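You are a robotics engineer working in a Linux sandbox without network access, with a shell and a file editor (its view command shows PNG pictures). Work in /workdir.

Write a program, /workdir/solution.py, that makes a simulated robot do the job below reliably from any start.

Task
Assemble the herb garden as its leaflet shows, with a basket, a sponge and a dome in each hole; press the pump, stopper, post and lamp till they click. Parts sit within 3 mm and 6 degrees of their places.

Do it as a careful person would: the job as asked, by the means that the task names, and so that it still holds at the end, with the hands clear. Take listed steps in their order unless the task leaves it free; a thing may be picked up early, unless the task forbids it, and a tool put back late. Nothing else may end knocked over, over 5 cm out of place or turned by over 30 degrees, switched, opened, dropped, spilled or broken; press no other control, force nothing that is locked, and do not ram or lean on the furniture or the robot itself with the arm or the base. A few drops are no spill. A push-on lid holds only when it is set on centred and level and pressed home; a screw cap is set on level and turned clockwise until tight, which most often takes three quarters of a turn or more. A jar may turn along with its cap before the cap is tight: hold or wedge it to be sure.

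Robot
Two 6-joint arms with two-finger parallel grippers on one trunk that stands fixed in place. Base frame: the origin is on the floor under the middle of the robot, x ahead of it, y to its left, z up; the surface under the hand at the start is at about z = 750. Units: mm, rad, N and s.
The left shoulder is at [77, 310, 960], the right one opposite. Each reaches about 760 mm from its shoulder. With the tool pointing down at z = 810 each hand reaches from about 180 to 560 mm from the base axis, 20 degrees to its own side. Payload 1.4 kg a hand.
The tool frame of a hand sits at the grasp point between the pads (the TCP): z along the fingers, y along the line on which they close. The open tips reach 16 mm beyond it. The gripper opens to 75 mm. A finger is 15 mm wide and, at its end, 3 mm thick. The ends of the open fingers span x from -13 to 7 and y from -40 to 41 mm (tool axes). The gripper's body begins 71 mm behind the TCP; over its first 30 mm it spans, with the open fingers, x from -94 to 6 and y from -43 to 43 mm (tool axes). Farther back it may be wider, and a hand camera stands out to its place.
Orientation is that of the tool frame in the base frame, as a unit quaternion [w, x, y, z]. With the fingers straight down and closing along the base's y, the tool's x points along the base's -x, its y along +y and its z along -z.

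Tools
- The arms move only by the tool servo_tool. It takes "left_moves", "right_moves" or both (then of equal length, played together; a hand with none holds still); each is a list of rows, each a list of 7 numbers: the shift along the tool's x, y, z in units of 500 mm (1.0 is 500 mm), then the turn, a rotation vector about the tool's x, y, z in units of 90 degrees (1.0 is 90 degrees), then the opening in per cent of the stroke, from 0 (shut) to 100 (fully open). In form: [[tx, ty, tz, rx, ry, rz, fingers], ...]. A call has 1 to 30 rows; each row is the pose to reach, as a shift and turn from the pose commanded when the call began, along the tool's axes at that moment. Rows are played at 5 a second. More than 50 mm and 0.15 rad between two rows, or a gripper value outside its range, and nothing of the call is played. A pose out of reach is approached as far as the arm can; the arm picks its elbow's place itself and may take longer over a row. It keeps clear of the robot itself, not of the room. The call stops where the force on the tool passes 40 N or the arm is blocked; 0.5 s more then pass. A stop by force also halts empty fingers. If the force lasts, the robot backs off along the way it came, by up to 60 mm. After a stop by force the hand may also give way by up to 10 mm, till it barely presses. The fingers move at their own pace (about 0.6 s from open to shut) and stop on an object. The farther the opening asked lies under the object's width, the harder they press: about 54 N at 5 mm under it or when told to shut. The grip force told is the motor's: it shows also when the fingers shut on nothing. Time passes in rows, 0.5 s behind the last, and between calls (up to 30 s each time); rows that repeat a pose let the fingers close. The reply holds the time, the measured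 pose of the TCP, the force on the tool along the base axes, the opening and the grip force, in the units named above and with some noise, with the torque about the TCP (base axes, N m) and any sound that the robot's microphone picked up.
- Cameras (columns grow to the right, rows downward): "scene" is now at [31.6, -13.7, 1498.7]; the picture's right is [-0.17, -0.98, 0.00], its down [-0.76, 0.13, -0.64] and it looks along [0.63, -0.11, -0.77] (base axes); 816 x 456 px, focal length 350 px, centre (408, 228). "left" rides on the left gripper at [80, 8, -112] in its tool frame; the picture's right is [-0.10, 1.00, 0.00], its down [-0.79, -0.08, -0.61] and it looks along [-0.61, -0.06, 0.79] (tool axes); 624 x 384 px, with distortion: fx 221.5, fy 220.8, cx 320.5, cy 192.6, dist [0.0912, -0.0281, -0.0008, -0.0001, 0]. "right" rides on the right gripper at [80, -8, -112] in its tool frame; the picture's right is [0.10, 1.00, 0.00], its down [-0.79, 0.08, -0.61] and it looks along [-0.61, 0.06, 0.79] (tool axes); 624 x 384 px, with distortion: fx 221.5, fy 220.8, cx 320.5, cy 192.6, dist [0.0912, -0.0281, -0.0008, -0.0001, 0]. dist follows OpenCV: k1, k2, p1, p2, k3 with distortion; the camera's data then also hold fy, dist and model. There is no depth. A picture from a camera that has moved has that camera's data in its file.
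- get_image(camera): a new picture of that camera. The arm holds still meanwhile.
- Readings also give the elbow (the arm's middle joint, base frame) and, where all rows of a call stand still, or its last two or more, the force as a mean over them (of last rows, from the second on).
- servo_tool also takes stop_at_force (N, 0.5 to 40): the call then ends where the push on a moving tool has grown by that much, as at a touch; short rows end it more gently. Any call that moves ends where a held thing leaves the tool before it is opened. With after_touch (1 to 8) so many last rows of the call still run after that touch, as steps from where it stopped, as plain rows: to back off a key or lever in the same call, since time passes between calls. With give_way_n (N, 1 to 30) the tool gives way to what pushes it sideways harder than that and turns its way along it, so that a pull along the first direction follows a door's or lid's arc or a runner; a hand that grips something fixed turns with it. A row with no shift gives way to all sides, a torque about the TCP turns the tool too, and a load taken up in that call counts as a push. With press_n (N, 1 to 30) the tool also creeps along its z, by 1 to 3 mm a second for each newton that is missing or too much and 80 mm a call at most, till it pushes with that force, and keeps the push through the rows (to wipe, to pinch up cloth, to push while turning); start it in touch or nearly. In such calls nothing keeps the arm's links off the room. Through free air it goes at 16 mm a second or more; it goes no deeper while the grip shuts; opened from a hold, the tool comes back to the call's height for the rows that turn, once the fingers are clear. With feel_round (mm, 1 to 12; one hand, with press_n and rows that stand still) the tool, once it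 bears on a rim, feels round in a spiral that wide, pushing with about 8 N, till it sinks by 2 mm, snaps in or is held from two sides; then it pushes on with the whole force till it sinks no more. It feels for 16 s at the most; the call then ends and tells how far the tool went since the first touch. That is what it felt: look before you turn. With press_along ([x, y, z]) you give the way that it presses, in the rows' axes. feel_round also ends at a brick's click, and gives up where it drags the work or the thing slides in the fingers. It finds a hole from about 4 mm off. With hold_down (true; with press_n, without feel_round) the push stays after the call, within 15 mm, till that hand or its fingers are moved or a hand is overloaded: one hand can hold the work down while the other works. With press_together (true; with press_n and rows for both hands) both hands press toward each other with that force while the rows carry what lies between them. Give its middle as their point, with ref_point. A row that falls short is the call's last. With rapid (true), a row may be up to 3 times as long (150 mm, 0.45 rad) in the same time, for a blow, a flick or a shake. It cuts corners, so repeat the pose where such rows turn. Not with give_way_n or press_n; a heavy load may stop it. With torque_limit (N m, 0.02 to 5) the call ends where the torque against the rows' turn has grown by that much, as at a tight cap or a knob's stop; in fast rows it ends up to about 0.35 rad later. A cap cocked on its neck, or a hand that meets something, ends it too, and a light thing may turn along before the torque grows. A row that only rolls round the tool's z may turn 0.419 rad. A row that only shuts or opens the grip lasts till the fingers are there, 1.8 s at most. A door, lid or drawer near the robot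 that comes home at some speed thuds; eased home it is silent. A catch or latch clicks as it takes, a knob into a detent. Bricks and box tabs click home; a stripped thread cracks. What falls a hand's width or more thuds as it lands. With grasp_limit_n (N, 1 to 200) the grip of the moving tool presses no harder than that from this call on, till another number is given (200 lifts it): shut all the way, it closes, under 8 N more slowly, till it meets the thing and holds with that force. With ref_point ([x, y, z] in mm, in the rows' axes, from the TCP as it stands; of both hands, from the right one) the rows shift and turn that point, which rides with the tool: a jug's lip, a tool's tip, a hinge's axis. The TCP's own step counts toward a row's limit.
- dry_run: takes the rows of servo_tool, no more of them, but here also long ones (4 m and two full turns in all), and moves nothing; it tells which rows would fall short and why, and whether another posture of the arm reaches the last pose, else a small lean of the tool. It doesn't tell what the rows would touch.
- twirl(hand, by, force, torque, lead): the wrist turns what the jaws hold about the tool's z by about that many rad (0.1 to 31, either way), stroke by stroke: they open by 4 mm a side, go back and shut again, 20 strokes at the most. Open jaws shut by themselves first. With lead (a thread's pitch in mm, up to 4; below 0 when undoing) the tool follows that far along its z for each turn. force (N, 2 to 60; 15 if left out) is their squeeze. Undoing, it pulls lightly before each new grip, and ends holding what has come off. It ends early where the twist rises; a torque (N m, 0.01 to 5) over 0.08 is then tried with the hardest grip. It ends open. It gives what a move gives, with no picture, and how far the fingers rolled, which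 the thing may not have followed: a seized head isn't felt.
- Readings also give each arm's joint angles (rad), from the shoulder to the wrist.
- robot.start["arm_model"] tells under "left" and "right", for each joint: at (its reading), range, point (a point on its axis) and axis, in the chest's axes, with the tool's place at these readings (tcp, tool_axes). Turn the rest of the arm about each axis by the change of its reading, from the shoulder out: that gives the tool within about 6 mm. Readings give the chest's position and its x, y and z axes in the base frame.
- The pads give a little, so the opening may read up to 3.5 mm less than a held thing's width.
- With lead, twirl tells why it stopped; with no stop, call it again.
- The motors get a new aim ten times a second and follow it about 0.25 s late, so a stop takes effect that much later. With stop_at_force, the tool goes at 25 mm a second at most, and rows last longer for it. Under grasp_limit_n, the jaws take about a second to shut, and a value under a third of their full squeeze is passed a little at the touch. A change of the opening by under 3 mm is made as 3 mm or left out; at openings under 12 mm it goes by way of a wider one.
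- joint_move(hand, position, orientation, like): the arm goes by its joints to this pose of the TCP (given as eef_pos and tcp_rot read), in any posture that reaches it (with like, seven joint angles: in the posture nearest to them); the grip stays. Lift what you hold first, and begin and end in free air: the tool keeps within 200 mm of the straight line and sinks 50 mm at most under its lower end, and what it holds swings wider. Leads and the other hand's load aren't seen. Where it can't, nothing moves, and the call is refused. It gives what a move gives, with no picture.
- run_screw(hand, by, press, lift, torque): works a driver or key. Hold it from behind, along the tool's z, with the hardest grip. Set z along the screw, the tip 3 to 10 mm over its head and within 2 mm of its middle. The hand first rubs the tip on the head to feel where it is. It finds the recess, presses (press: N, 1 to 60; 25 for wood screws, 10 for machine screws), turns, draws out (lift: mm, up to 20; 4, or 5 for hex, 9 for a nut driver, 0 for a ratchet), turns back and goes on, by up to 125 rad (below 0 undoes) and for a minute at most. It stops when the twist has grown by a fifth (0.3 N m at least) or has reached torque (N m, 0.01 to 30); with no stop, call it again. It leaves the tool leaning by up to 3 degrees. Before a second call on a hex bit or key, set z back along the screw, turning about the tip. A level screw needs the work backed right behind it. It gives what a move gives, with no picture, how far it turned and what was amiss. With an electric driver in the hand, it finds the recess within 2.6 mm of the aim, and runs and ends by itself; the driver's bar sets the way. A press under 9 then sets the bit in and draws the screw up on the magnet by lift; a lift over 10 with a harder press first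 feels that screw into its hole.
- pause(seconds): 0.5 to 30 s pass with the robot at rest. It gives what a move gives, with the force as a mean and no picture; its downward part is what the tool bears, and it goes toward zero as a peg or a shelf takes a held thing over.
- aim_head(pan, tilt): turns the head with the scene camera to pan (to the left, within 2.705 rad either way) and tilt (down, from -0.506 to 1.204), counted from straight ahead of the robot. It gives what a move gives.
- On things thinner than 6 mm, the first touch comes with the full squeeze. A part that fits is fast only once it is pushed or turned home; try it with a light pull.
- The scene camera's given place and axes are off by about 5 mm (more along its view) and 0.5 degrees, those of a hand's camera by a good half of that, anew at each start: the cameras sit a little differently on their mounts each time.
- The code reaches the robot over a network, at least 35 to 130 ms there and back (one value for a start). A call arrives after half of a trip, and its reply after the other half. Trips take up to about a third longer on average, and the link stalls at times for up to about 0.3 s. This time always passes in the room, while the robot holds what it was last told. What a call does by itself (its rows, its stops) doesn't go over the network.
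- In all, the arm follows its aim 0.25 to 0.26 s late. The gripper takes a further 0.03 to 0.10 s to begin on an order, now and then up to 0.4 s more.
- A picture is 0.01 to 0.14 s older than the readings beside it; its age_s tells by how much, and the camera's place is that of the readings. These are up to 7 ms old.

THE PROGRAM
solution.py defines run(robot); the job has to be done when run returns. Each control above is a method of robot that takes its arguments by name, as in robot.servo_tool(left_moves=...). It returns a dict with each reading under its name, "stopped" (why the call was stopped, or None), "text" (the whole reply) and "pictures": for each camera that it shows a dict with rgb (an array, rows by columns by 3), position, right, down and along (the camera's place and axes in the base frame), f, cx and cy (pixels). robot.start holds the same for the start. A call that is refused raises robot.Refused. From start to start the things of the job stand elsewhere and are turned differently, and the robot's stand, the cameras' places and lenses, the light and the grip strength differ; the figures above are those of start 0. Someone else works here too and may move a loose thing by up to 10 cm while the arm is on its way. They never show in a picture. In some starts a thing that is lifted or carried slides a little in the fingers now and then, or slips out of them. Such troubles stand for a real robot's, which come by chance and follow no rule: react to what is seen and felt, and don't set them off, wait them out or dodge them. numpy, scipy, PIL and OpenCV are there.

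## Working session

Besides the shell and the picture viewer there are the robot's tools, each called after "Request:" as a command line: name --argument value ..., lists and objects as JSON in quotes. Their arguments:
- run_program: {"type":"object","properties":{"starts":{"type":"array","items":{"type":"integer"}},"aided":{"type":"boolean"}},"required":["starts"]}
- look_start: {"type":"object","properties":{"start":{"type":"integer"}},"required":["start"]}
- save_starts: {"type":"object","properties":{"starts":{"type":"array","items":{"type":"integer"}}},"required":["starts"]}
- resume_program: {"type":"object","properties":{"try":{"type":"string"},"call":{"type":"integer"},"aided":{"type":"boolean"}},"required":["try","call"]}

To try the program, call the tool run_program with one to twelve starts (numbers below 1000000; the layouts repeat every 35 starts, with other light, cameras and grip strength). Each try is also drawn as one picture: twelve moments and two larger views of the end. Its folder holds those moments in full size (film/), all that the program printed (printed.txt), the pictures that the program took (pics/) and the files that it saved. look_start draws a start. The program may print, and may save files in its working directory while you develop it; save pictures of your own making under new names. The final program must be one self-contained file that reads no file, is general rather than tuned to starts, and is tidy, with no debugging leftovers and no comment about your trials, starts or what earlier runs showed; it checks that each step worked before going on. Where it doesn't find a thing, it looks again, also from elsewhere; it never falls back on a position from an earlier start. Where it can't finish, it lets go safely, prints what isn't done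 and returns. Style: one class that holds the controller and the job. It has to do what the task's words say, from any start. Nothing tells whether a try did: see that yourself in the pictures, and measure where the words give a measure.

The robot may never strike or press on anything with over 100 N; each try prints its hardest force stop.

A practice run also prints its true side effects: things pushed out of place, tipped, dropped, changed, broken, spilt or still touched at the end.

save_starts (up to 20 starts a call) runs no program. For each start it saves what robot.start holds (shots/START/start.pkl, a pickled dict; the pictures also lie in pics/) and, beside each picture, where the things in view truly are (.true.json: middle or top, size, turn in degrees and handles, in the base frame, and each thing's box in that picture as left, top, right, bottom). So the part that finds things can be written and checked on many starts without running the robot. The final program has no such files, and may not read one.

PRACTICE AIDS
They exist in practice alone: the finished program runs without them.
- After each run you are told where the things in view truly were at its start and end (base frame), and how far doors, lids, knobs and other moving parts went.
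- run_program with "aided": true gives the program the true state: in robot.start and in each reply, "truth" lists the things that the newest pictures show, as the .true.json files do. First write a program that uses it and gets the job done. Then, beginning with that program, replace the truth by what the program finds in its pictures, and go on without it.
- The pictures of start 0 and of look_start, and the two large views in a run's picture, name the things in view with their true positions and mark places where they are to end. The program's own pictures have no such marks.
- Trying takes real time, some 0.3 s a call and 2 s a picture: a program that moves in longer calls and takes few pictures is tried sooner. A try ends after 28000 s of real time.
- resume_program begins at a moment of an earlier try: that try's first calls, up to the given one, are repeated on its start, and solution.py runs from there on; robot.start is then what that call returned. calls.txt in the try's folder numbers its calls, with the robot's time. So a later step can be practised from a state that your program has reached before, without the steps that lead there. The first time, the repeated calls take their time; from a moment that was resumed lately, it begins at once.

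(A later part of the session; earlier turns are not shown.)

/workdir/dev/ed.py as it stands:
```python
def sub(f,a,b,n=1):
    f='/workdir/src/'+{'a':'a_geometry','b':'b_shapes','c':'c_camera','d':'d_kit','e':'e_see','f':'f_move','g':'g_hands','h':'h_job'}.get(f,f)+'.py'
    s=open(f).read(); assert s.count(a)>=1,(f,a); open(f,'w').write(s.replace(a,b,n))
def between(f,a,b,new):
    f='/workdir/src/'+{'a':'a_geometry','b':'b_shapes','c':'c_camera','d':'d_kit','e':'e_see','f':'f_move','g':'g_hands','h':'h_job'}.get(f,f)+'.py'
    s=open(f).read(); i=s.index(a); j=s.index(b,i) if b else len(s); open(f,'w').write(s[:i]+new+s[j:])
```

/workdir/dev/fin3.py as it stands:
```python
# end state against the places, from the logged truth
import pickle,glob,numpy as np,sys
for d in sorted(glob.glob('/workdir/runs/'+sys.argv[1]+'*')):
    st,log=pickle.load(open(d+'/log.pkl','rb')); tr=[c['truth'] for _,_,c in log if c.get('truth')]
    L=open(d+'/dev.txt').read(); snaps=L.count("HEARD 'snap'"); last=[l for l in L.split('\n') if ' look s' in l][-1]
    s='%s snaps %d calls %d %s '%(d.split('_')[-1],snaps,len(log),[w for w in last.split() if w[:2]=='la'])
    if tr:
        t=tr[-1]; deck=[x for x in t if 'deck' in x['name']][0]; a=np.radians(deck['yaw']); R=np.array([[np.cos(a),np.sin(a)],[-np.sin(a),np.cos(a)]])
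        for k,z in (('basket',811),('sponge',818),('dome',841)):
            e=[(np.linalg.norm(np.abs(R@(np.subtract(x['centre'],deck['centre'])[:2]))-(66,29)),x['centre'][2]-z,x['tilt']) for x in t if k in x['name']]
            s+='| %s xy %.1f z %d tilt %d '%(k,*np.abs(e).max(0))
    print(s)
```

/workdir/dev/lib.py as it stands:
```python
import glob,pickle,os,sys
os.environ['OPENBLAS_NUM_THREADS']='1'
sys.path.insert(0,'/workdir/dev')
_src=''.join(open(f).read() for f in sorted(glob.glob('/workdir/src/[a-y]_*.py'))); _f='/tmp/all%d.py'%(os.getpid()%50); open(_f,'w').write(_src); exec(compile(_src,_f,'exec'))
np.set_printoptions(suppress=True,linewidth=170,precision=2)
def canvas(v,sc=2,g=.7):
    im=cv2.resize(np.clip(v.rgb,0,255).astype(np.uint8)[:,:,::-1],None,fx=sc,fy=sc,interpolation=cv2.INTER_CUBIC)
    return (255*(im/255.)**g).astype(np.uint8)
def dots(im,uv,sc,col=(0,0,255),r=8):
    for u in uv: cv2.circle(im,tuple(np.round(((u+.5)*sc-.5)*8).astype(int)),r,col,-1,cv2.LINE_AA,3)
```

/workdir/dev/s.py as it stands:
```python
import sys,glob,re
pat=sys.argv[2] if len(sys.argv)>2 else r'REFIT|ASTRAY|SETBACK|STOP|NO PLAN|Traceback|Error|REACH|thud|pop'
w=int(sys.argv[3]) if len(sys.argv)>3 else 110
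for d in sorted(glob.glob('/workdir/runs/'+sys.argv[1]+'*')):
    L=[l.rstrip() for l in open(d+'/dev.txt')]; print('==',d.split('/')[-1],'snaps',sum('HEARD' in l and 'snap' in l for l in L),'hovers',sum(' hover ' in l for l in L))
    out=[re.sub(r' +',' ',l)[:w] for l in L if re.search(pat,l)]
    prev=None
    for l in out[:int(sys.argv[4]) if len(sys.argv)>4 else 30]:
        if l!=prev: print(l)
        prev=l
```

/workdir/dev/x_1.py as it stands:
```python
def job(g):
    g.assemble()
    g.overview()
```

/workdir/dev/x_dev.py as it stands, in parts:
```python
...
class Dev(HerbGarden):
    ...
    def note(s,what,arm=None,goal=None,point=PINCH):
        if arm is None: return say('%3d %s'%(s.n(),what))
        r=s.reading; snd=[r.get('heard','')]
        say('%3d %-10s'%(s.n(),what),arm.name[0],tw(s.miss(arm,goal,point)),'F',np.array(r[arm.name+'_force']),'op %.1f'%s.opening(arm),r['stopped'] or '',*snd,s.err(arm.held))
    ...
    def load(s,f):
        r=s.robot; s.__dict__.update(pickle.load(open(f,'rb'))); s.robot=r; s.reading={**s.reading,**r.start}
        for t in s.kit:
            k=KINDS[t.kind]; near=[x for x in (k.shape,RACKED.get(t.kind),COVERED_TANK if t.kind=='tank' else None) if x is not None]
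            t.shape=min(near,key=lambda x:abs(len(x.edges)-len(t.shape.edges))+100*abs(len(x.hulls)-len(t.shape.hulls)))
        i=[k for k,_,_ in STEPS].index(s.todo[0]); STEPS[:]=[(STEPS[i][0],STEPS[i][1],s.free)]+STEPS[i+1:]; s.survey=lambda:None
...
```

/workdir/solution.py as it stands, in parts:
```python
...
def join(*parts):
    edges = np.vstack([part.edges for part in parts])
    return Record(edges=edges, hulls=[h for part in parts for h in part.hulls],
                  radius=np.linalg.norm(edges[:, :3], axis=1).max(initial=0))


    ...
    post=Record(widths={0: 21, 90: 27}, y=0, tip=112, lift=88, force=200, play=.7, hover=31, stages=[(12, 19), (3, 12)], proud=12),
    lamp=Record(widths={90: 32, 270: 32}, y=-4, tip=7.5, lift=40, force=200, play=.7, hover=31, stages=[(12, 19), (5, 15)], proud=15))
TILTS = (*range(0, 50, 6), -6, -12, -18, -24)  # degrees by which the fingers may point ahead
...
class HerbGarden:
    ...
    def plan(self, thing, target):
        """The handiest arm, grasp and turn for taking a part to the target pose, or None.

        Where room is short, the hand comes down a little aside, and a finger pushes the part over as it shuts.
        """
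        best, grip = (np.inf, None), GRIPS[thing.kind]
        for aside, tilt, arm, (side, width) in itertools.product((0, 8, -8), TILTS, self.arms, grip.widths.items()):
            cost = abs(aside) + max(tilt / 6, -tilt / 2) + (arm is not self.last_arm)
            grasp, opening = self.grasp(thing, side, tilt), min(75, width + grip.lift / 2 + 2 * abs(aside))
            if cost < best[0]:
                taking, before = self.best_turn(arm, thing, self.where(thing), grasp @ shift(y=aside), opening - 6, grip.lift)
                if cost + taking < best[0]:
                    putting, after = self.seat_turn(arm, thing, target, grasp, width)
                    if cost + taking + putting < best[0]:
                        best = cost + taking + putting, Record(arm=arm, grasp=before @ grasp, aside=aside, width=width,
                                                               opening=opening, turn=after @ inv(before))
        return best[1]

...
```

```bash
cd /workdir/dev; cat > e.py <<'EOF'
from ed import *
sub('g',"itertools.product((0, 8, -8), TILTS","itertools.product((0, 8, -8, 16, -16), TILTS")
sub('d',"stages=[(12, 19), (5, 15)]","stages=[(12, 19), (8, 17)]")
EOF
python3 e.py; printf '\n\ndef run(robot):\n    HerbGarden(robot).assemble()\n' > ../src/z_run.py
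cat > build.py <<'EOF'
import glob,sys,re
s=''.join(open(f).read() for f in sorted(glob.glob('/workdir/src/[a-y]_*.py')))
if len(sys.argv)>1: s+='\n'+''.join(open('/workdir/dev/'+f).read() for f in sys.argv[1:])
else: s=''.join(l for l in s.splitlines(True) if not l.strip().startswith('self.note('))+open('/workdir/src/z_run.py').read()
compile(s,'solution.py','exec'); open('/workdir/solution.py','w').write(s); print(s.count('\n'),'lines')
EOF
python3 build.py; python3 build.py x_dev.py x_1.py; python3 mc.py '022_start132' | tail -1
```

```text
1569 lines
1668 lines
pump plain 1 0 moved 8 0 []
```

Request:
run_program --starts '[132,133,148,149,150,151,152,153,154,155,156,157]' --aided true

```text
start 132: the program ran to its end; ended at 969 s after 469 calls; force stops 0; side effects: none; picture: runs/023_start132/film.png
truly, at the start (base frame, mm): garden tank middle [370.0, -188.0, 798.0], turned 32.0 degrees; planting deck middle [248.0, -495.0, 787.0], turned -90.0 degrees; net basket middle [450.0, 221.0, 798.0], turned -90.0 degrees; seed sponge middle [378.0, 221.0, 802.0], turned -90.0 degrees; sprouting dome middle [302.0, 224.0, 792.0], turned -90.0 degrees; net basket middle [450.0, 150.0, 798.0], turned -90.0 degrees; seed sponge middle [378.0, 150.0, 802.0], turned -90.0 degrees; sprouting dome middle [302.0, 151.0, 792.0], turned -90.0 degrees; net basket middle [450.0, 79.0, 798.0], turned -90.0 degrees; seed sponge middle [378.0, 79.0, 802.0], turned -90.0 degrees; sprouting dome middle [302.0, 79.0, 792.0], turned -90.0 degrees; net basket middle [450.0, 8.0, 798.0], turned -90.0 degrees; seed sponge middle [378.0, 8.0, 802.0], turned -90.0 degrees; sprouting dome middle [302.0, 6.0, 792.0], turned -90.0 degrees; water pump middle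 [220.0, 45.0, 795.0], turned -90.0 degrees; filler stopper middle [220.0, 155.0, 784.0], turned -90.0 degrees
truly, at the end (base frame, mm): garden tank middle [294.0, -163.0, 798.0], turned -90.0 degrees; planting deck middle [279.0, -164.0, 831.0], turned -90.0 degrees; net basket middle [308.0, -97.0, 811.0], turned -155.0 degrees; seed sponge middle [308.0, -98.0, 818.0], turned -136.0 degrees; sprouting dome middle [250.0, -97.0, 841.0], turned -61.0 degrees; net basket middle [250.0, -98.0, 811.0], turned -135.0 degrees; seed sponge middle [251.0, -97.0, 818.0], turned -135.0 degrees; sprouting dome middle [309.0, -96.0, 841.0], turned -109.0 degrees; net basket middle [250.0, -229.0, 811.0], turned -132.0 degrees; seed sponge middle [308.0, -230.0, 818.0], turned -122.0 degrees; sprouting dome middle [252.0, -229.0, 841.0], turned -138.0 degrees; net basket middle [308.0, -229.0, 811.0], turned -106.0 degrees; seed sponge middle [251.0, -228.0, 818.0], turned -45.0 degrees; sprouting dome middle [306.0, -229.0, 841.0], turned -138.0 degrees; filler stopper middle [237.0, -163.0, 825.0], turned -63.0 degrees; lamp post middle [362.0, -163.0, 916.0], turned -90.0 degrees

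start 133: the program ran to its end; ended at 1221 s after 606 calls; force stops 1, the hardest at 40 N; side effects: none; picture: runs/023_start133/film.png
truly, at the start (base frame, mm): garden tank middle [411.0, -238.0, 798.0], turned 48.0 degrees; planting deck middle [298.0, -545.0, 787.0], turned -90.0 degrees; net basket middle [500.0, 171.0, 798.0], turned -90.0 degrees; seed sponge middle [428.0, 171.0, 802.0], turned -90.0 degrees; sprouting dome middle [352.0, 174.0, 792.0], turned -90.0 degrees; net basket middle [500.0, 100.0, 798.0], turned -90.0 degrees; seed sponge middle [428.0, 100.0, 802.0], turned -90.0 degrees; sprouting dome middle [352.0, 101.0, 792.0], turned -90.0 degrees; net basket middle [500.0, 29.0, 798.0], turned -90.0 degrees; seed sponge middle [428.0, 29.0, 802.0], turned -90.0 degrees; sprouting dome middle [352.0, 29.0, 792.0], turned -90.0 degrees; net basket middle [500.0, -42.0, 798.0], turned -90.0 degrees; seed sponge middle [428.0, -42.0, 802.0], turned -90.0 degrees; sprouting dome middle [352.0, -44.0, 792.0], turned -90.0 degrees; water pump middle [270.0, -5.0, 795.0], turned -90.0 degrees; filler stopper middle [270.0, 105.0, 784.0], turned -90.0 degrees
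truly, at the end (base frame, mm): garden tank middle [303.0, -218.0, 798.0], turned -90.0 degrees; planting deck middle [288.0, -219.0, 831.0], turned -90.0 degrees; net basket middle [260.0, -153.0, 811.0], turned -135.0 degrees; seed sponge middle [317.0, -153.0, 817.0], turned -134.0 degrees; sprouting dome middle [261.0, -152.0, 841.0], turned -74.0 degrees; net basket middle [318.0, -153.0, 811.0], turned -127.0 degrees; seed sponge middle [259.0, -152.0, 818.0], turned -115.0 degrees; sprouting dome middle [319.0, -152.0, 841.0], turned -61.0 degrees; net basket middle [259.0, -284.0, 811.0], turned 168.0 degrees; seed sponge middle [317.0, -286.0, 818.0], turned -137.0 degrees; sprouting dome middle [260.0, -285.0, 841.0], turned -78.0 degrees; net basket middle [317.0, -285.0, 811.0], turned -120.0 degrees; seed sponge middle [258.0, -285.0, 818.0], turned -31.0 degrees; sprouting dome middle [316.0, -286.0, 841.0], turned -151.0 degrees; filler stopper middle [246.0, -218.0, 825.0], turned -44.0 degrees; lamp post middle [371.0, -219.0, 916.0], turned -90.0 degrees

start 148: the program ran to its end; ended at 921 s after 427 calls; force stops 0; side effects: none; picture: runs/023_start148/film.png
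truly, at the start (base frame, mm): garden tank middle [420.0, -132.0, 798.0], turned -100.0 degrees; planting deck middle [295.0, -453.0, 787.0], turned -89.0 degrees; net basket middle [500.0, 271.0, 798.0], turned -90.0 degrees; seed sponge middle [428.0, 271.0, 802.0], turned -90.0 degrees; sprouting dome middle [352.0, 273.0, 792.0], turned -90.0 degrees; net basket middle [500.0, 200.0, 798.0], turned -90.0 degrees; seed sponge middle [428.0, 200.0, 802.0], turned -90.0 degrees; sprouting dome middle [352.0, 201.0, 792.0], turned -90.0 degrees; net basket middle [500.0, 129.0, 798.0], turned -90.0 degrees; seed sponge middle [428.0, 129.0, 802.0], turned -90.0 degrees; sprouting dome middle [352.0, 129.0, 792.0], turned -90.0 degrees; net basket middle [500.0, 58.0, 798.0], turned -90.0 degrees; seed sponge middle [428.0, 58.0, 802.0], turned -90.0 degrees; sprouting dome middle [352.0, 56.0, 792.0], turned -90.0 degrees; water pump middle [270.0, 95.0, 795.0], turned -90.0 degrees; filler stopper middle [270.0, 205.0, 784.0], turned -90.0 degrees
truly, at the end (base frame, mm): garden tank middle [298.0, -122.0, 798.0], turned -90.0 degrees; planting deck middle [283.0, -122.0, 831.0], turned -90.0 degrees; net basket middle [312.0, -56.0, 811.0], turned -137.0 degrees; seed sponge middle [312.0, -55.0, 818.0], turned -136.0 degrees; sprouting dome middle [312.0, -56.0, 841.0], turned 16.0 degrees; net basket middle [255.0, -56.0, 811.0], turned -136.0 degrees; seed sponge middle [254.0, -55.0, 818.0], turned -136.0 degrees; sprouting dome middle [256.0, -56.0, 841.0], turned -79.0 degrees; net basket middle [254.0, -188.0, 811.0], turned -135.0 degrees; seed sponge middle [254.0, -187.0, 818.0], turned -118.0 degrees; sprouting dome middle [312.0, -188.0, 841.0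], turned -121.0 degrees; net basket middle [312.0, -188.0, 811.0], turned -122.0 degrees; seed sponge middle [311.0, -188.0, 818.0], turned -108.0 degrees; sprouting dome middle [255.0, -187.0, 841.0], turned -123.0 degrees; filler stopper middle [241.0, -122.0, 825.0], turned -25.0 degrees; lamp post middle [365.0, -122.0, 916.0], turned -90.0 degrees

start 149: the program ran to its end; ended at 647 s after 339 calls; force stops 0; side effects: none; picture: runs/023_start149/film.png
truly, at the start (base frame, mm): garden tank middle [427.0, -207.0, 798.0], turned -89.0 degrees; planting deck middle [292.0, -500.0, 787.0], turned -90.0 degrees; net basket middle [500.0, 221.0, 798.0], turned -90.0 degrees; seed sponge middle [428.0, 221.0, 802.0], turned -90.0 degrees; sprouting dome middle [352.0, 223.0, 792.0], turned -90.0 degrees; net basket middle [500.0, 150.0, 798.0], turned -90.0 degrees; seed sponge middle [428.0, 150.0, 802.0], turned -90.0 degrees; sprouting dome middle [352.0, 151.0, 792.0], turned -90.0 degrees; net basket middle [500.0, 79.0, 798.0], turned -90.0 degrees; seed sponge middle [428.0, 79.0, 802.0], turned -90.0 degrees; sprouting dome middle [352.0, 79.0, 792.0], turned -90.0 degrees; net basket middle [500.0, 8.0, 798.0], turned -90.0 degrees; seed sponge middle [428.0, 8.0, 802.0], turned -90.0 degrees; sprouting dome middle [352.0, 6.0, 792.0], turned -90.0 degrees; water pump middle [270.0, 45.0, 795.0], turned -90.0 degrees; filler stopper middle [270.0, 155.0, 784.0], turned -90.0 degrees
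truly, at the end (base frame, mm): garden tank middle [296.0, -166.0, 798.0], turned -92.0 degrees; planting deck middle [281.0, -165.0, 831.0], turned -92.0 degrees; net basket middle [312.0, -100.0, 811.0], turned -137.0 degrees; seed sponge middle [312.0, -101.0, 818.0], turned -137.0 degrees; sprouting dome middle [352.0, 223.0, 792.0], turned -90.0 degrees; net basket middle [254.0, -99.0, 811.0], turned -137.0 degrees; seed sponge middle [255.0, -99.0, 818.0], turned -138.0 degrees; sprouting dome middle [352.0, 151.0, 792.0], turned -90.0 degrees; net basket middle [250.0, -230.0, 811.0], turned -117.0 degrees; seed sponge middle [306.0, -231.0, 818.0], turned -122.0 degrees; sprouting dome middle [352.0, 79.0, 792.0], turned -90.0 degrees; net basket middle [307.0, -231.0, 811.0], turned -103.0 degrees; seed sponge middle [427.0, 9.0, 802.0], turned -90.0 degrees; sprouting dome middle [352.0, 6.0, 792.0], turned -90.0 degrees; filler stopper middle [239.0, -164.0, 825.0], turned -91.0 degrees; lamp post middle [491.0, -419.0, 865.0], turned -90.0 degrees
Not done: 1 x sponge, 4 x dome, 1 x post, 1 x lamp (the sponge does not go into its seat).

start 150: the program ran to its end; ended at 868 s after 425 calls; force stops 0; side effects: none; picture: runs/023_start150/film.png
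truly, at the start (base frame, mm): garden tank middle [482.0, -94.0, 798.0], turned 90.0 degrees; planting deck middle [348.0, -395.0, 787.0], turned -90.0 degrees; net basket middle [550.0, 321.0, 798.0], turned -90.0 degrees; seed sponge middle [478.0, 321.0, 802.0], turned -90.0 degrees; sprouting dome middle [402.0, 323.0, 792.0], turned -90.0 degrees; net basket middle [550.0, 250.0, 798.0], turned -90.0 degrees; seed sponge middle [478.0, 250.0, 802.0], turned -90.0 degrees; sprouting dome middle [402.0, 251.0, 792.0], turned -90.0 degrees; net basket middle [550.0, 179.0, 798.0], turned -90.0 degrees; seed sponge middle [478.0, 179.0, 802.0], turned -90.0 degrees; sprouting dome middle [402.0, 179.0, 792.0], turned -90.0 degrees; net basket middle [550.0, 108.0, 798.0], turned -90.0 degrees; seed sponge middle [478.0, 108.0, 802.0], turned -90.0 degrees; sprouting dome middle [402.0, 106.0, 792.0], turned -90.0 degrees; water pump middle [320.0, 145.0, 795.0], turned -90.0 degrees; filler stopper middle [320.0, 255.0, 784.0], turned -90.0 degrees
truly, at the end (base frame, mm): garden tank middle [348.0, -76.0, 798.0], turned -90.0 degrees; planting deck middle [333.0, -77.0, 831.0], turned -90.0 degrees; net basket middle [361.0, -10.0, 811.0], turned -136.0 degrees; seed sponge middle [362.0, -10.0, 818.0], turned -136.0 degrees; sprouting dome middle [361.0, -9.0, 841.0], turned 162.0 degrees; net basket middle [303.0, -10.0, 811.0], turned -135.0 degrees; seed sponge middle [302.0, -9.0, 818.0], turned -120.0 degrees; sprouting dome middle [303.0, -9.0, 841.0], turned -119.0 degrees; net basket middle [304.0, -142.0, 811.0], turned -136.0 degrees; seed sponge middle [362.0, -142.0, 818.0], turned -137.0 degrees; sprouting dome middle [361.0, -142.0, 841.0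], turned -133.0 degrees; net basket middle [362.0, -143.0, 811.0], turned -135.0 degrees; seed sponge middle [303.0, -143.0, 818.0], turned -123.0 degrees; sprouting dome middle [304.0, -142.0, 841.0], turned -73.0 degrees; filler stopper middle [291.0, -77.0, 825.0], turned -105.0 degrees; lamp post middle [416.0, -76.0, 916.0], turned -90.0 degrees

start 151: the program ran to its end; ended at 839 s after 423 calls; force stops 0; side effects: none; picture: runs/023_start151/film.png
truly, at the start (base frame, mm): garden tank middle [516.0, -179.0, 798.0], turned -90.0 degrees; planting deck middle [398.0, -495.0, 787.0], turned -90.0 degrees; net basket middle [600.0, 221.0, 798.0], turned -90.0 degrees; seed sponge middle [528.0, 221.0, 802.0], turned -90.0 degrees; sprouting dome middle [452.0, 223.0, 792.0], turned -90.0 degrees; net basket middle [600.0, 150.0, 798.0], turned -90.0 degrees; seed sponge middle [528.0, 150.0, 802.0], turned -90.0 degrees; sprouting dome middle [452.0, 151.0, 792.0], turned -90.0 degrees; net basket middle [600.0, 79.0, 798.0], turned -90.0 degrees; seed sponge middle [528.0, 79.0, 802.0], turned -90.0 degrees; sprouting dome middle [452.0, 79.0, 792.0], turned -90.0 degrees; net basket middle [600.0, 8.0, 798.0], turned -90.0 degrees; seed sponge middle [528.0, 8.0, 802.0], turned -90.0 degrees; sprouting dome middle [452.0, 6.0, 792.0], turned -90.0 degrees; water pump middle [370.0, 45.0, 795.0], turned -90.0 degrees; filler stopper middle [370.0, 155.0, 784.0], turned -90.0 degrees
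truly, at the end (base frame, mm): garden tank middle [403.0, -169.0, 798.0], turned -91.0 degrees; planting deck middle [388.0, -169.0, 831.0], turned -90.0 degrees; net basket middle [418.0, -102.0, 811.0], turned -124.0 degrees; seed sponge middle [419.0, -103.0, 818.0], turned -121.0 degrees; sprouting dome middle [360.0, -101.0, 841.0], turned -61.0 degrees; net basket middle [359.0, -102.0, 811.0], turned -134.0 degrees; seed sponge middle [360.0, -102.0, 818.0], turned -127.0 degrees; sprouting dome middle [417.0, -102.0, 841.0], turned -119.0 degrees; net basket middle [359.0, -235.0, 811.0], turned -147.0 degrees; seed sponge middle [358.0, -235.0, 818.0], turned -120.0 degrees; sprouting dome middle [360.0, -235.0, 841.0], turned -121.0 degrees; net basket middle [417.0, -235.0, 811.0], turned -126.0 degrees; seed sponge middle [417.0, -234.0, 818.0], turned -100.0 degrees; sprouting dome middle [417.0, -236.0, 841.0], turned -138.0 degrees; filler stopper middle [346.0, -169.0, 825.0], turned -120.0 degrees; lamp post middle [471.0, -170.0, 916.0], turned -91.0 degrees

start 152: the program ran to its end; ended at 779 s after 398 calls; force stops 0; side effects: none; picture: runs/023_start152/film.png
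truly, at the start (base frame, mm): garden tank middle [505.0, -220.0, 798.0], turned 86.0 degrees; planting deck middle [348.0, -545.0, 787.0], turned -90.0 degrees; net basket middle [550.0, 171.0, 798.0], turned -90.0 degrees; seed sponge middle [478.0, 171.0, 802.0], turned -90.0 degrees; sprouting dome middle [402.0, 173.0, 792.0], turned -90.0 degrees; net basket middle [550.0, 100.0, 798.0], turned -90.0 degrees; seed sponge middle [478.0, 100.0, 802.0], turned -90.0 degrees; sprouting dome middle [402.0, 101.0, 792.0], turned -90.0 degrees; net basket middle [550.0, 29.0, 798.0], turned -90.0 degrees; seed sponge middle [478.0, 29.0, 802.0], turned -90.0 degrees; sprouting dome middle [402.0, 29.0, 792.0], turned -90.0 degrees; net basket middle [550.0, -42.0, 798.0], turned -90.0 degrees; seed sponge middle [478.0, -42.0, 802.0], turned -90.0 degrees; sprouting dome middle [402.0, -44.0, 792.0], turned -90.0 degrees; water pump middle [320.0, -5.0, 795.0], turned -90.0 degrees; filler stopper middle [320.0, 105.0, 784.0], turned -90.0 degrees
truly, at the end (base frame, mm): garden tank middle [343.0, -224.0, 798.0], turned -90.0 degrees; planting deck middle [327.0, -224.0, 831.0], turned -90.0 degrees; net basket middle [297.0, -158.0, 811.0], turned -136.0 degrees; seed sponge middle [355.0, -158.0, 818.0], turned -136.0 degrees; sprouting dome middle [298.0, -158.0, 841.0], turned -101.0 degrees; net basket middle [356.0, -158.0, 811.0], turned -136.0 degrees; seed sponge middle [298.0, -157.0, 818.0], turned -134.0 degrees; sprouting dome middle [356.0, -157.0, 841.0], turned -103.0 degrees; net basket middle [298.0, -291.0, 811.0], turned 178.0 degrees; seed sponge middle [355.0, -290.0, 818.0], turned -119.0 degrees; sprouting dome middle [299.0, -290.0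, 841.0], turned -135.0 degrees; net basket middle [356.0, -290.0, 811.0], turned -120.0 degrees; seed sponge middle [297.0, -290.0, 818.0], turned -120.0 degrees; sprouting dome middle [356.0, -291.0, 841.0], turned -169.0 degrees; filler stopper middle [285.0, -224.0, 825.0], turned -30.0 degrees; lamp post middle [410.0, -224.0, 916.0], turned -90.0 degrees

start 153: the program ran to its end; ended at 880 s after 426 calls; force stops 0; side effects: none; picture: runs/023_start153/film.png
truly, at the start (base frame, mm): garden tank middle [441.0, -133.0, 798.0], turned -180.0 degrees; planting deck middle [298.0, -445.0, 787.0], turned -90.0 degrees; net basket middle [500.0, 271.0, 798.0], turned -90.0 degrees; seed sponge middle [428.0, 271.0, 802.0], turned -90.0 degrees; sprouting dome middle [352.0, 273.0, 792.0], turned -90.0 degrees; net basket middle [500.0, 200.0, 798.0], turned -90.0 degrees; seed sponge middle [428.0, 200.0, 802.0], turned -90.0 degrees; sprouting dome middle [352.0, 201.0, 792.0], turned -90.0 degrees; net basket middle [500.0, 129.0, 798.0], turned -90.0 degrees; seed sponge middle [428.0, 129.0, 802.0], turned -90.0 degrees; sprouting dome middle [352.0, 129.0, 792.0], turned -90.0 degrees; net basket middle [500.0, 58.0, 798.0], turned -90.0 degrees; seed sponge middle [428.0, 58.0, 802.0], turned -90.0 degrees; sprouting dome middle [352.0, 56.0, 792.0], turned -90.0 degrees; water pump middle [270.0, 95.0, 795.0], turned -90.0 degrees; filler stopper middle [270.0, 205.0, 784.0], turned -90.0 degrees
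truly, at the end (base frame, mm): garden tank middle [304.0, -119.0, 798.0], turned -90.0 degrees; planting deck middle [289.0, -118.0, 831.0], turned -90.0 degrees; net basket middle [318.0, -52.0, 811.0], turned -152.0 degrees; seed sponge middle [318.0, -53.0, 818.0], turned -151.0 degrees; sprouting dome middle [317.0, -52.0, 841.0], turned -91.0 degrees; net basket middle [260.0, -53.0, 811.0], turned -158.0 degrees; seed sponge middle [260.0, -53.0, 818.0], turned -135.0 degrees; sprouting dome middle [261.0, -52.0, 841.0], turned -60.0 degrees; net basket middle [261.0, -184.0, 811.0], turned -135.0 degrees; seed sponge middle [260.0, -184.0, 818.0], turned -138.0 degrees; sprouting dome middle [320.0, -183.0, 841.0], turned -122.0 degrees; net basket middle [319.0, -184.0, 811.0], turned -84.0 degrees; seed sponge middle [317.0, -185.0, 818.0], turned -110.0 degrees; sprouting dome middle [260.0, -184.0, 841.0], turned -122.0 degrees; filler stopper middle [247.0, -119.0, 825.0], turned -75.0 degrees; lamp post middle [371.0, -119.0, 916.0], turned -90.0 degrees

start 154: the program ran to its end; ended at 868 s after 413 calls; force stops 0; side effects: none; picture: runs/023_start154/film.png
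truly, at the start (base frame, mm): garden tank middle [459.0, -81.0, 798.0], turned -93.0 degrees; planting deck middle [348.0, -395.0, 787.0], turned -90.0 degrees; net basket middle [550.0, 321.0, 798.0], turned -90.0 degrees; seed sponge middle [478.0, 321.0, 802.0], turned -90.0 degrees; sprouting dome middle [402.0, 324.0, 792.0], turned -90.0 degrees; net basket middle [550.0, 250.0, 798.0], turned -90.0 degrees; seed sponge middle [478.0, 250.0, 802.0], turned -90.0 degrees; sprouting dome middle [402.0, 251.0, 792.0], turned -90.0 degrees; net basket middle [550.0, 179.0, 798.0], turned -90.0 degrees; seed sponge middle [478.0, 179.0, 802.0], turned -90.0 degrees; sprouting dome middle [402.0, 179.0, 792.0], turned -90.0 degrees; net basket middle [550.0, 108.0, 798.0], turned -90.0 degrees; seed sponge middle [478.0, 108.0, 802.0], turned -90.0 degrees; sprouting dome middle [402.0, 106.0, 792.0], turned -90.0 degrees; water pump middle [320.0, 145.0, 795.0], turned -90.0 degrees; filler stopper middle [320.0, 255.0, 784.0], turned -90.0 degrees
truly, at the end (base frame, mm): garden tank middle [348.0, -71.0, 798.0], turned -91.0 degrees; planting deck middle [332.0, -71.0, 831.0], turned -91.0 degrees; net basket middle [362.0, -5.0, 811.0], turned -136.0 degrees; seed sponge middle [361.0, -4.0, 818.0], turned -135.0 degrees; sprouting dome middle [361.0, -4.0, 841.0], turned -92.0 degrees; net basket middle [304.0, -4.0, 811.0], turned -136.0 degrees; seed sponge middle [302.0, -4.0, 818.0], turned -135.0 degrees; sprouting dome middle [304.0, -4.0, 841.0], turned -104.0 degrees; net basket middle [303.0, -137.0, 811.0], turned -135.0 degrees; seed sponge middle [303.0, -136.0, 818.0], turned -136.0 degrees; sprouting dome middle [360.0, -136.0, 841.0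], turned -134.0 degrees; net basket middle [361.0, -137.0, 811.0], turned -136.0 degrees; seed sponge middle [360.0, -137.0, 818.0], turned -122.0 degrees; sprouting dome middle [303.0, -136.0, 841.0], turned -58.0 degrees; filler stopper middle [290.0, -70.0, 825.0], turned 134.0 degrees; lamp post middle [415.0, -72.0, 916.0], turned -91.0 degrees

start 155: the program ran to its end; ended at 837 s after 416 calls; force stops 0; side effects: none; picture: runs/023_start155/film.png
truly, at the start (base frame, mm): garden tank middle [473.0, -196.0, 798.0], turned -92.0 degrees; planting deck middle [348.0, -495.0, 787.0], turned -90.0 degrees; net basket middle [550.0, 221.0, 798.0], turned -90.0 degrees; seed sponge middle [478.0, 221.0, 802.0], turned -90.0 degrees; sprouting dome middle [402.0, 223.0, 792.0], turned -90.0 degrees; net basket middle [550.0, 150.0, 798.0], turned -90.0 degrees; seed sponge middle [478.0, 150.0, 802.0], turned -90.0 degrees; sprouting dome middle [402.0, 151.0, 792.0], turned -90.0 degrees; net basket middle [550.0, 79.0, 798.0], turned -90.0 degrees; seed sponge middle [478.0, 79.0, 802.0], turned -90.0 degrees; sprouting dome middle [402.0, 79.0, 792.0], turned -90.0 degrees; net basket middle [550.0, 8.0, 798.0], turned -90.0 degrees; seed sponge middle [478.0, 8.0, 802.0], turned -90.0 degrees; sprouting dome middle [402.0, 6.0, 792.0], turned -90.0 degrees; water pump middle [320.0, 45.0, 795.0], turned -90.0 degrees; filler stopper middle [320.0, 155.0, 784.0], turned -90.0 degrees
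truly, at the end (base frame, mm): garden tank middle [345.0, -166.0, 798.0], turned -90.0 degrees; planting deck middle [330.0, -167.0, 831.0], turned -90.0 degrees; net basket middle [359.0, -100.0, 811.0], turned -135.0 degrees; seed sponge middle [359.0, -100.0, 818.0], turned -118.0 degrees; sprouting dome middle [302.0, -101.0, 841.0], turned -179.0 degrees; net basket middle [301.0, -101.0, 811.0], turned -134.0 degrees; seed sponge middle [301.0, -101.0, 818.0], turned -135.0 degrees; sprouting dome middle [359.0, -100.0, 841.0], turned -118.0 degrees; net basket middle [301.0, -233.0, 811.0], turned -138.0 degrees; seed sponge middle [300.0, -233.0, 818.0], turned -60.0 degrees; sprouting dome middle [301.0, -234.0, 841.0], turned -119.0 degrees; net basket middle [359.0, -233.0, 811.0], turned -106.0 degrees; seed sponge middle [358.0, -234.0, 818.0], turned -118.0 degrees; sprouting dome middle [360.0, -232.0, 841.0], turned -137.0 degrees; filler stopper middle [288.0, -167.0, 825.0], turned -104.0 degrees; lamp post middle [412.0, -166.0, 916.0], turned -90.0 degrees

start 156: the program ran to its end; ended at 813 s after 393 calls; force stops 0; side effects: none; picture: runs/023_start156/film.png
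truly, at the start (base frame, mm): garden tank middle [417.0, -159.0, 798.0], turned -170.0 degrees; planting deck middle [290.0, -446.0, 787.0], turned -91.0 degrees; net basket middle [500.0, 271.0, 798.0], turned -90.0 degrees; seed sponge middle [428.0, 271.0, 802.0], turned -90.0 degrees; sprouting dome middle [352.0, 273.0, 792.0], turned -90.0 degrees; net basket middle [500.0, 200.0, 798.0], turned -90.0 degrees; seed sponge middle [428.0, 200.0, 802.0], turned -90.0 degrees; sprouting dome middle [352.0, 201.0, 792.0], turned -90.0 degrees; net basket middle [500.0, 129.0, 798.0], turned -90.0 degrees; seed sponge middle [428.0, 129.0, 802.0], turned -90.0 degrees; sprouting dome middle [352.0, 129.0, 792.0], turned -90.0 degrees; net basket middle [500.0, 58.0, 798.0], turned -90.0 degrees; seed sponge middle [428.0, 58.0, 802.0], turned -90.0 degrees; sprouting dome middle [352.0, 56.0, 792.0], turned -90.0 degrees; water pump middle [270.0, 95.0, 795.0], turned -90.0 degrees; filler stopper middle [270.0, 205.0, 784.0], turned -90.0 degrees
truly, at the end (base frame, mm): garden tank middle [291.0, -113.0, 798.0], turned -89.0 degrees; planting deck middle [276.0, -114.0, 831.0], turned -89.0 degrees; net basket middle [304.0, -47.0, 811.0], turned -149.0 degrees; seed sponge middle [303.0, -47.0, 818.0], turned -149.0 degrees; sprouting dome middle [327.0, 47.0, 798.0], turned 164.0 degrees; net basket middle [246.0, -49.0, 811.0], turned -150.0 degrees; seed sponge middle [247.0, -49.0, 818.0], turned -158.0 degrees; sprouting dome middle [305.0, -47.0, 841.0], turned -133.0 degrees; net basket middle [249.0, -181.0, 811.0], turned -148.0 degrees; seed sponge middle [248.0, -180.0, 818.0], turned -133.0 degrees; sprouting dome middle [248.0, -181.0,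 841.0], turned -13.0 degrees; net basket middle [305.0, -179.0, 811.0], turned -151.0 degrees; seed sponge middle [304.0, -180.0, 818.0], turned -102.0 degrees; sprouting dome middle [306.0, -180.0, 841.0], turned -129.0 degrees; filler stopper middle [234.0, -114.0, 825.0], turned -44.0 degrees; lamp post middle [358.0, -112.0, 916.0], turned -89.0 degrees

start 157: the program ran to its end; ended at 790 s after 391 calls; force stops 0; side effects: none; picture: runs/023_start157/film.png
truly, at the start (base frame, mm): garden tank middle [396.0, -92.0, 798.0], turned -97.0 degrees; planting deck middle [248.0, -395.0, 787.0], turned -90.0 degrees; net basket middle [450.0, 321.0, 798.0], turned -90.0 degrees; seed sponge middle [378.0, 321.0, 802.0], turned -90.0 degrees; sprouting dome middle [302.0, 324.0, 792.0], turned -90.0 degrees; net basket middle [450.0, 250.0, 798.0], turned -90.0 degrees; seed sponge middle [378.0, 250.0, 802.0], turned -90.0 degrees; sprouting dome middle [302.0, 251.0, 792.0], turned -90.0 degrees; net basket middle [450.0, 179.0, 798.0], turned -90.0 degrees; seed sponge middle [378.0, 179.0, 802.0], turned -90.0 degrees; sprouting dome middle [302.0, 179.0, 792.0], turned -90.0 degrees; net basket middle [450.0, 108.0, 798.0], turned -90.0 degrees; seed sponge middle [378.0, 108.0, 802.0], turned -90.0 degrees; sprouting dome middle [302.0, 106.0, 792.0], turned -90.0 degrees; water pump middle [220.0, 145.0, 795.0], turned -90.0 degrees; filler stopper middle [220.0, 255.0, 784.0], turned -90.0 degrees
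truly, at the end (base frame, mm): garden tank middle [286.0, -66.0, 798.0], turned -91.0 degrees; planting deck middle [270.0, -67.0, 831.0], turned -91.0 degrees; net basket middle [300.0, 0.0, 811.0], turned 150.0 degrees; seed sponge middle [301.0, -1.0, 818.0], turned -136.0 degrees; sprouting dome middle [300.0, -2.0, 841.0], turned 165.0 degrees; net basket middle [242.0, 0.0, 811.0], turned -146.0 degrees; seed sponge middle [242.0, -1.0, 818.0], turned -151.0 degrees; sprouting dome middle [241.0, 1.0, 841.0], turned -92.0 degrees; net basket middle [298.0, -132.0, 811.0], turned -136.0 degrees; seed sponge middle [298.0, -132.0, 818.0], turned -136.0 degrees; sprouting dome middle [297.0, -131.0, 841.0], turned -120.0 degrees; net basket middle [240.0, -132.0, 811.0], turned -121.0 degrees; seed sponge middle [239.0, -131.0, 818.0], turned -122.0 degrees; sprouting dome middle [239.0, -132.0, 841.0], turned -120.0 degrees; filler stopper middle [228.0, -66.0, 825.0], turned -31.0 degrees; lamp post middle [354.0, -67.0, 916.0], turned -91.0 degrees
```

```bash
cd /workdir/dev; python3 fin3.py 023 | cut -c1-140; python3 s.py 023 'SETBACK|ASTRAY|STOP|REACH|thud|pop|NO PLAN' 100 8
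```

```text
start132 snaps 4 calls 469 ['la95'] | basket xy 1.0 z 0 tilt 0 | sponge xy 2.2 z 0 tilt 0 | dome xy 2.2 z 0 tilt 0 
start133 snaps 4 calls 606 ['la97'] | basket xy 1.0 z 0 tilt 0 | sponge xy 1.0 z 1 tilt 0 | dome xy 2.2 z 0 tilt 0 
start148 snaps 4 calls 427 ['la98'] | basket xy 1.0 z 0 tilt 0 | sponge xy 1.0 z 0 tilt 0 | dome xy 2.0 z 0 tilt 0 
start149 snaps 2 calls 339 [] | basket xy 1.2 z 0 tilt 0 | sponge xy 158.3 z 16 tilt 0 | dome xy 325.5 z 49 tilt 0 
start150 snaps 4 calls 425 ['la98'] | basket xy 1.4 z 0 tilt 0 | sponge xy 2.8 z 0 tilt 0 | dome xy 2.2 z 0 tilt 0 
start151 snaps 4 calls 423 ['la95'] | basket xy 1.4 z 0 tilt 0 | sponge xy 2.0 z 0 tilt 0 | dome xy 2.2 z 0 tilt 0 
start152 snaps 4 calls 398 ['la98'] | basket xy 1.0 z 0 tilt 0 | sponge xy 1.0 z 0 tilt 0 | dome xy 1.0 z 0 tilt 0 
start153 snaps 4 calls 426 ['la98'] | basket xy 1.0 z 0 tilt 0 | sponge xy 1.4 z 0 tilt 0 | dome xy 2.2 z 0 tilt 0 
start154 snaps 4 calls 413 ['la98'] | basket xy 1.3 z 0 tilt 0 | sponge xy 2.2 z 0 tilt 0 | dome xy 1.9 z 0 tilt 0 
start155 snaps 4 calls 416 ['la96'] | basket xy 1.0 z 0 tilt 0 | sponge xy 1.4 z 0 tilt 0 | dome xy 1.4 z 0 tilt 0 
start156 snaps 4 calls 393 ['la97'] | basket xy 1.2 z 0 tilt 0 | sponge xy 2.2 z 0 tilt 0 | dome xy 97.3 z 43 tilt 90 
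start157 snaps 4 calls 391 ['la98'] | basket xy 1.5 z 0 tilt 0 | sponge xy 1.7 z 0 tilt 0 | dome xy 2.6 z 0 tilt 0 
== 023_start132 snaps 4 hovers 26
 34 REACH can: row 2 (row 2: the arm would meet the robot's body; short by 4.0 mm and 0.0 rad) right
 34 SETBACK a pose is out of reach
 40 REACH can: row 2 (row 2: the arm would meet the robot's body; short by 7.0 mm and 0.0 rad) right
 40 SETBACK a pose is out of reach
== 023_start133 snaps 4 hovers 39
 38 STOP stopped in row 15 (right hand): the force on the tool passed its limit at 40 N (the reading
 38 SETBACK stopped in row 15 (right hand): the force on the tool passed its limit at 40 N (the read
 42 SETBACK the tank is not where it was
 99 SETBACK the pump does not go into its seat
462 SETBACK the dome does not go into its seat
== 023_start148 snaps 4 hovers 21
== 023_start149 snaps 2 hovers 24
 14 SETBACK the tank is not where it was
236 REACH can: row 1 (row 1: the arm would meet the robot's body; short by 10.0 mm and 0.017 rad) ri
236 SETBACK a pose is out of reach
244 REACH can: row 2 (row 2: the arm would meet the robot's body; short by 3.0 mm and 0.0 rad) right
245 REACH can: row 1 (row 1: the arm would meet the robot's body; short by 15.0 mm and 0.017 rad) ri
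245 SETBACK a pose is out of reach
253 REACH can: row 2 (row 2: the arm would meet the robot's body; short by 7.0 mm and 0.0 rad) right
259 REACH can: row 2 (row 2: the arm would meet the robot's body; short by 7.0 mm and 0.0 rad) right
== 023_start150 snaps 4 hovers 20
== 023_start151 snaps 4 hovers 22
 14 SETBACK the tank is not where it was
== 023_start152 snaps 4 hovers 18
== 023_start153 snaps 4 hovers 20
== 023_start154 snaps 4 hovers 21
== 023_start155 snaps 4 hovers 19
 37 SETBACK the tank is not where it was
== 023_start156 snaps 4 hovers 18
== 023_start157 snaps 4 hovers 20
 29 REACH can: row 6 (row 6: the arm would meet the robot's body; short by 3.0 mm and 0.0 rad) right
```

```bash
cd /workdir/dev; python3 - <<'EOF'
import pickle,numpy as np
st,log=pickle.load(open('/workdir/runs/023_start156/log.pkl','rb')); prev=None
for i,(n,k,c) in enumerate(log):
    v=sorted([(*[int(a) for a in x['centre']],x['tilt']) for x in c.get('truth') or [] if 'dome' in x['name']])
    if i>225 and v and n=='get_image' and (prev is None or len(v)!=len(prev) or np.abs(np.subtract(v,prev)).max()>4): print(i+1,v); prev=v
EOF
grep -E 'PLAN (dome|post)|seated dome' ../runs/023_start156/dev.txt | sed 's/  */ /g'| cut -c1-130
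```

```text
227 [(352, 56, 792, 0), (352, 129, 792, 0), (352, 201, 792, 0), (352, 273, 792, 0)]
252 [(350, 56, 831, 0), (352, 129, 792, 0), (352, 201, 792, 0), (352, 273, 792, 0)]
254 [(306, -177, 879, 0), (352, 129, 792, 0), (352, 201, 792, 0), (352, 273, 792, 0)]
256 [(306, -178, 863, 0), (352, 129, 792, 0), (352, 201, 792, 0), (352, 273, 792, 0)]
263 [(305, -180, 841, 0), (352, 129, 792, 0), (352, 201, 792, 0), (352, 273, 792, 0)]
270 [(305, -180, 841, 0), (351, 127, 828, 1), (352, 201, 792, 0), (352, 273, 792, 0)]
272 [(250, -178, 881, 1), (305, -180, 841, 0), (352, 201, 792, 0), (352, 273, 792, 0)]
274 [(247, -181, 863, 0), (305, -180, 841, 0), (352, 201, 792, 0), (352, 273, 792, 0)]
279 [(247, -181, 841, 0), (305, -180, 841, 0), (352, 201, 792, 0), (352, 273, 792, 0)]
286 [(247, -181, 841, 0), (305, -180, 841, 0), (352, 201, 831, 0), (352, 273, 792, 0)]
288 [(247, -181, 841, 0), (305, -180, 841, 0), (307, -47, 878, 0), (352, 273, 792, 0)]
290 [(247, -181, 841, 0), (305, -180, 841, 0), (305, -47, 863, 0), (352, 273, 792, 0)]
295 [(247, -181, 841, 0), (305, -180, 841, 0), (305, -47, 841, 0), (352, 273, 792, 0)]
302 [(247, -181, 841, 0), (305, -180, 841, 0), (305, -47, 841, 0), (351, 272, 830, 0)]
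304 [(247, -181, 841, 0), (249, -49, 878, 0), (305, -180, 841, 0), (305, -47, 841, 0)]
308 [(246, -48, 864, 0), (247, -181, 841, 0), (305, -180, 841, 0), (305, -47, 841, 0)]
313 [(247, -181, 841, 0), (247, -48, 841, 0), (305, -180, 841, 0), (305, -47, 841, 0)]
362 [(248, -181, 841, 0), (305, -47, 841, 0), (306, -180, 841, 0), (327, 47, 798, 90)]
245 PLAN dome right at [361.3 58.9 774. ] to [ 316.3 -176.5 823.7] yaw 71 -> 31 tilt 12 12 aside 0 0.1s
263 seated dome 0.79 -> 0.79 [ 0. -0. 0.] [0. 0. 0.] aside 2.3
263 PLAN dome right at [361.3 130.3 774. ] to [ 258.7 -177.6 823.8] yaw -60 -> 16 tilt 0 0 aside 0 0.6s
279 seated dome 0.84 -> 0.84 [-0. -0. 0.] [0. 0. 0.] aside 1.6
279 PLAN dome left at [360.5 203.1 774. ] to [314.2 -44.4 823.8] yaw -15 -> -59 tilt 6 6 aside 0 0.0s
295 seated dome 0.88 -> 0.88 [ 0. -0. 0.] [0. 0. 0.] aside 0.7
295 PLAN dome left at [360.2 275.7 774. ] to [256. -45.8 823.8] yaw -61 -> -14 tilt 0 0 aside 0 0.1s
313 seated dome 0.89 -> 0.89 [-0. -0. 0.] [0. 0. 0.] aside 0.5
313 PLAN post right at [ 501.7 -363.8 774. ] to [ 368.2 -108.7 825. ] yaw -1 -> 2 tilt 24 24 aside 0 0.0s
```

```bash
cd /workdir; ls; ls dev; wc -l src/*; ls runs | tail -30
```

```text
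dev
pics
runs
shots
solution.py
src
src_old1
src_old2
src_old3
src_old4
start0
ab.py
b2.py
b3.py
b4.py
b5.py
b6.py
base0.py
build.py
bundle.py
c1.pkl
c1.py
c2.pkl
c2.py
c3.pkl
c3.py
cache.py
calib.py
cam.py
col.py
cp.py
cq.py
d122.py
d2.py
de.py
e.py
e1.py
e2.py
ed.py
f1.py
fin.pkl
fin.py
fin2.py
fin3.py
fr.pkl
fr.py
fr2.py
held.pkl
ins.py
kin.py
lay.py
lib.py
m.png
m1.png
m1.py
mc.py
mont.py
mv.py
mv2.py
o1.txt
o2.txt
p.sh
pd.py
pf_basket.png
pf_basket.txt
pf_dome.png
pf_dome.txt
pf_sponge.png
pf_sponge.txt
pf_stopper.png
pf_stopper.txt
post.pkl
prof.py
prof2.py
q1.py
q2.py
q3.py
q4.py
rc.pkl
rc.py
reach1.py
refits.py
resume.json
s.py
sheet0.png
sheet1.png
sheet2.png
slides.py
so.py
sp.py
sq.py
sq2.py
t1.py
t2.py
t3.py
t4.py
t5.py
t6.py
tab.py
th.py
th2.py
th3.py
tilt.py
top.py
tp.py
tp2.py
tr.py
tr2.py
v.py
vis.py
w1.py
w2.py
why.py
x_1.py
x_2.py
x_collect.py
x_dev.py
x_r.py
z1.py
zoom.py
  114 src/a_geometry.py
   84 src/b_shapes.py
  160 src/c_camera.py
  141 src/d_kit.py
  441 src/e_see.py
  141 src/f_move.py
  497 src/g_hands.py
    4 src/z_run.py
 1582 total
021_start135
021_start136
021_start137
021_start138
021_start139
021_start140
022_start129
022_start132
022_start133
022_start136
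022_start139
022_start141
022_start142
022_start143
022_start144
022_start145
022_start146
022_start147
023_start132
023_start133
023_start148
023_start149
023_start150
023_start151
023_start152
023_start153
023_start154
023_start155
023_start156
023_start157
```

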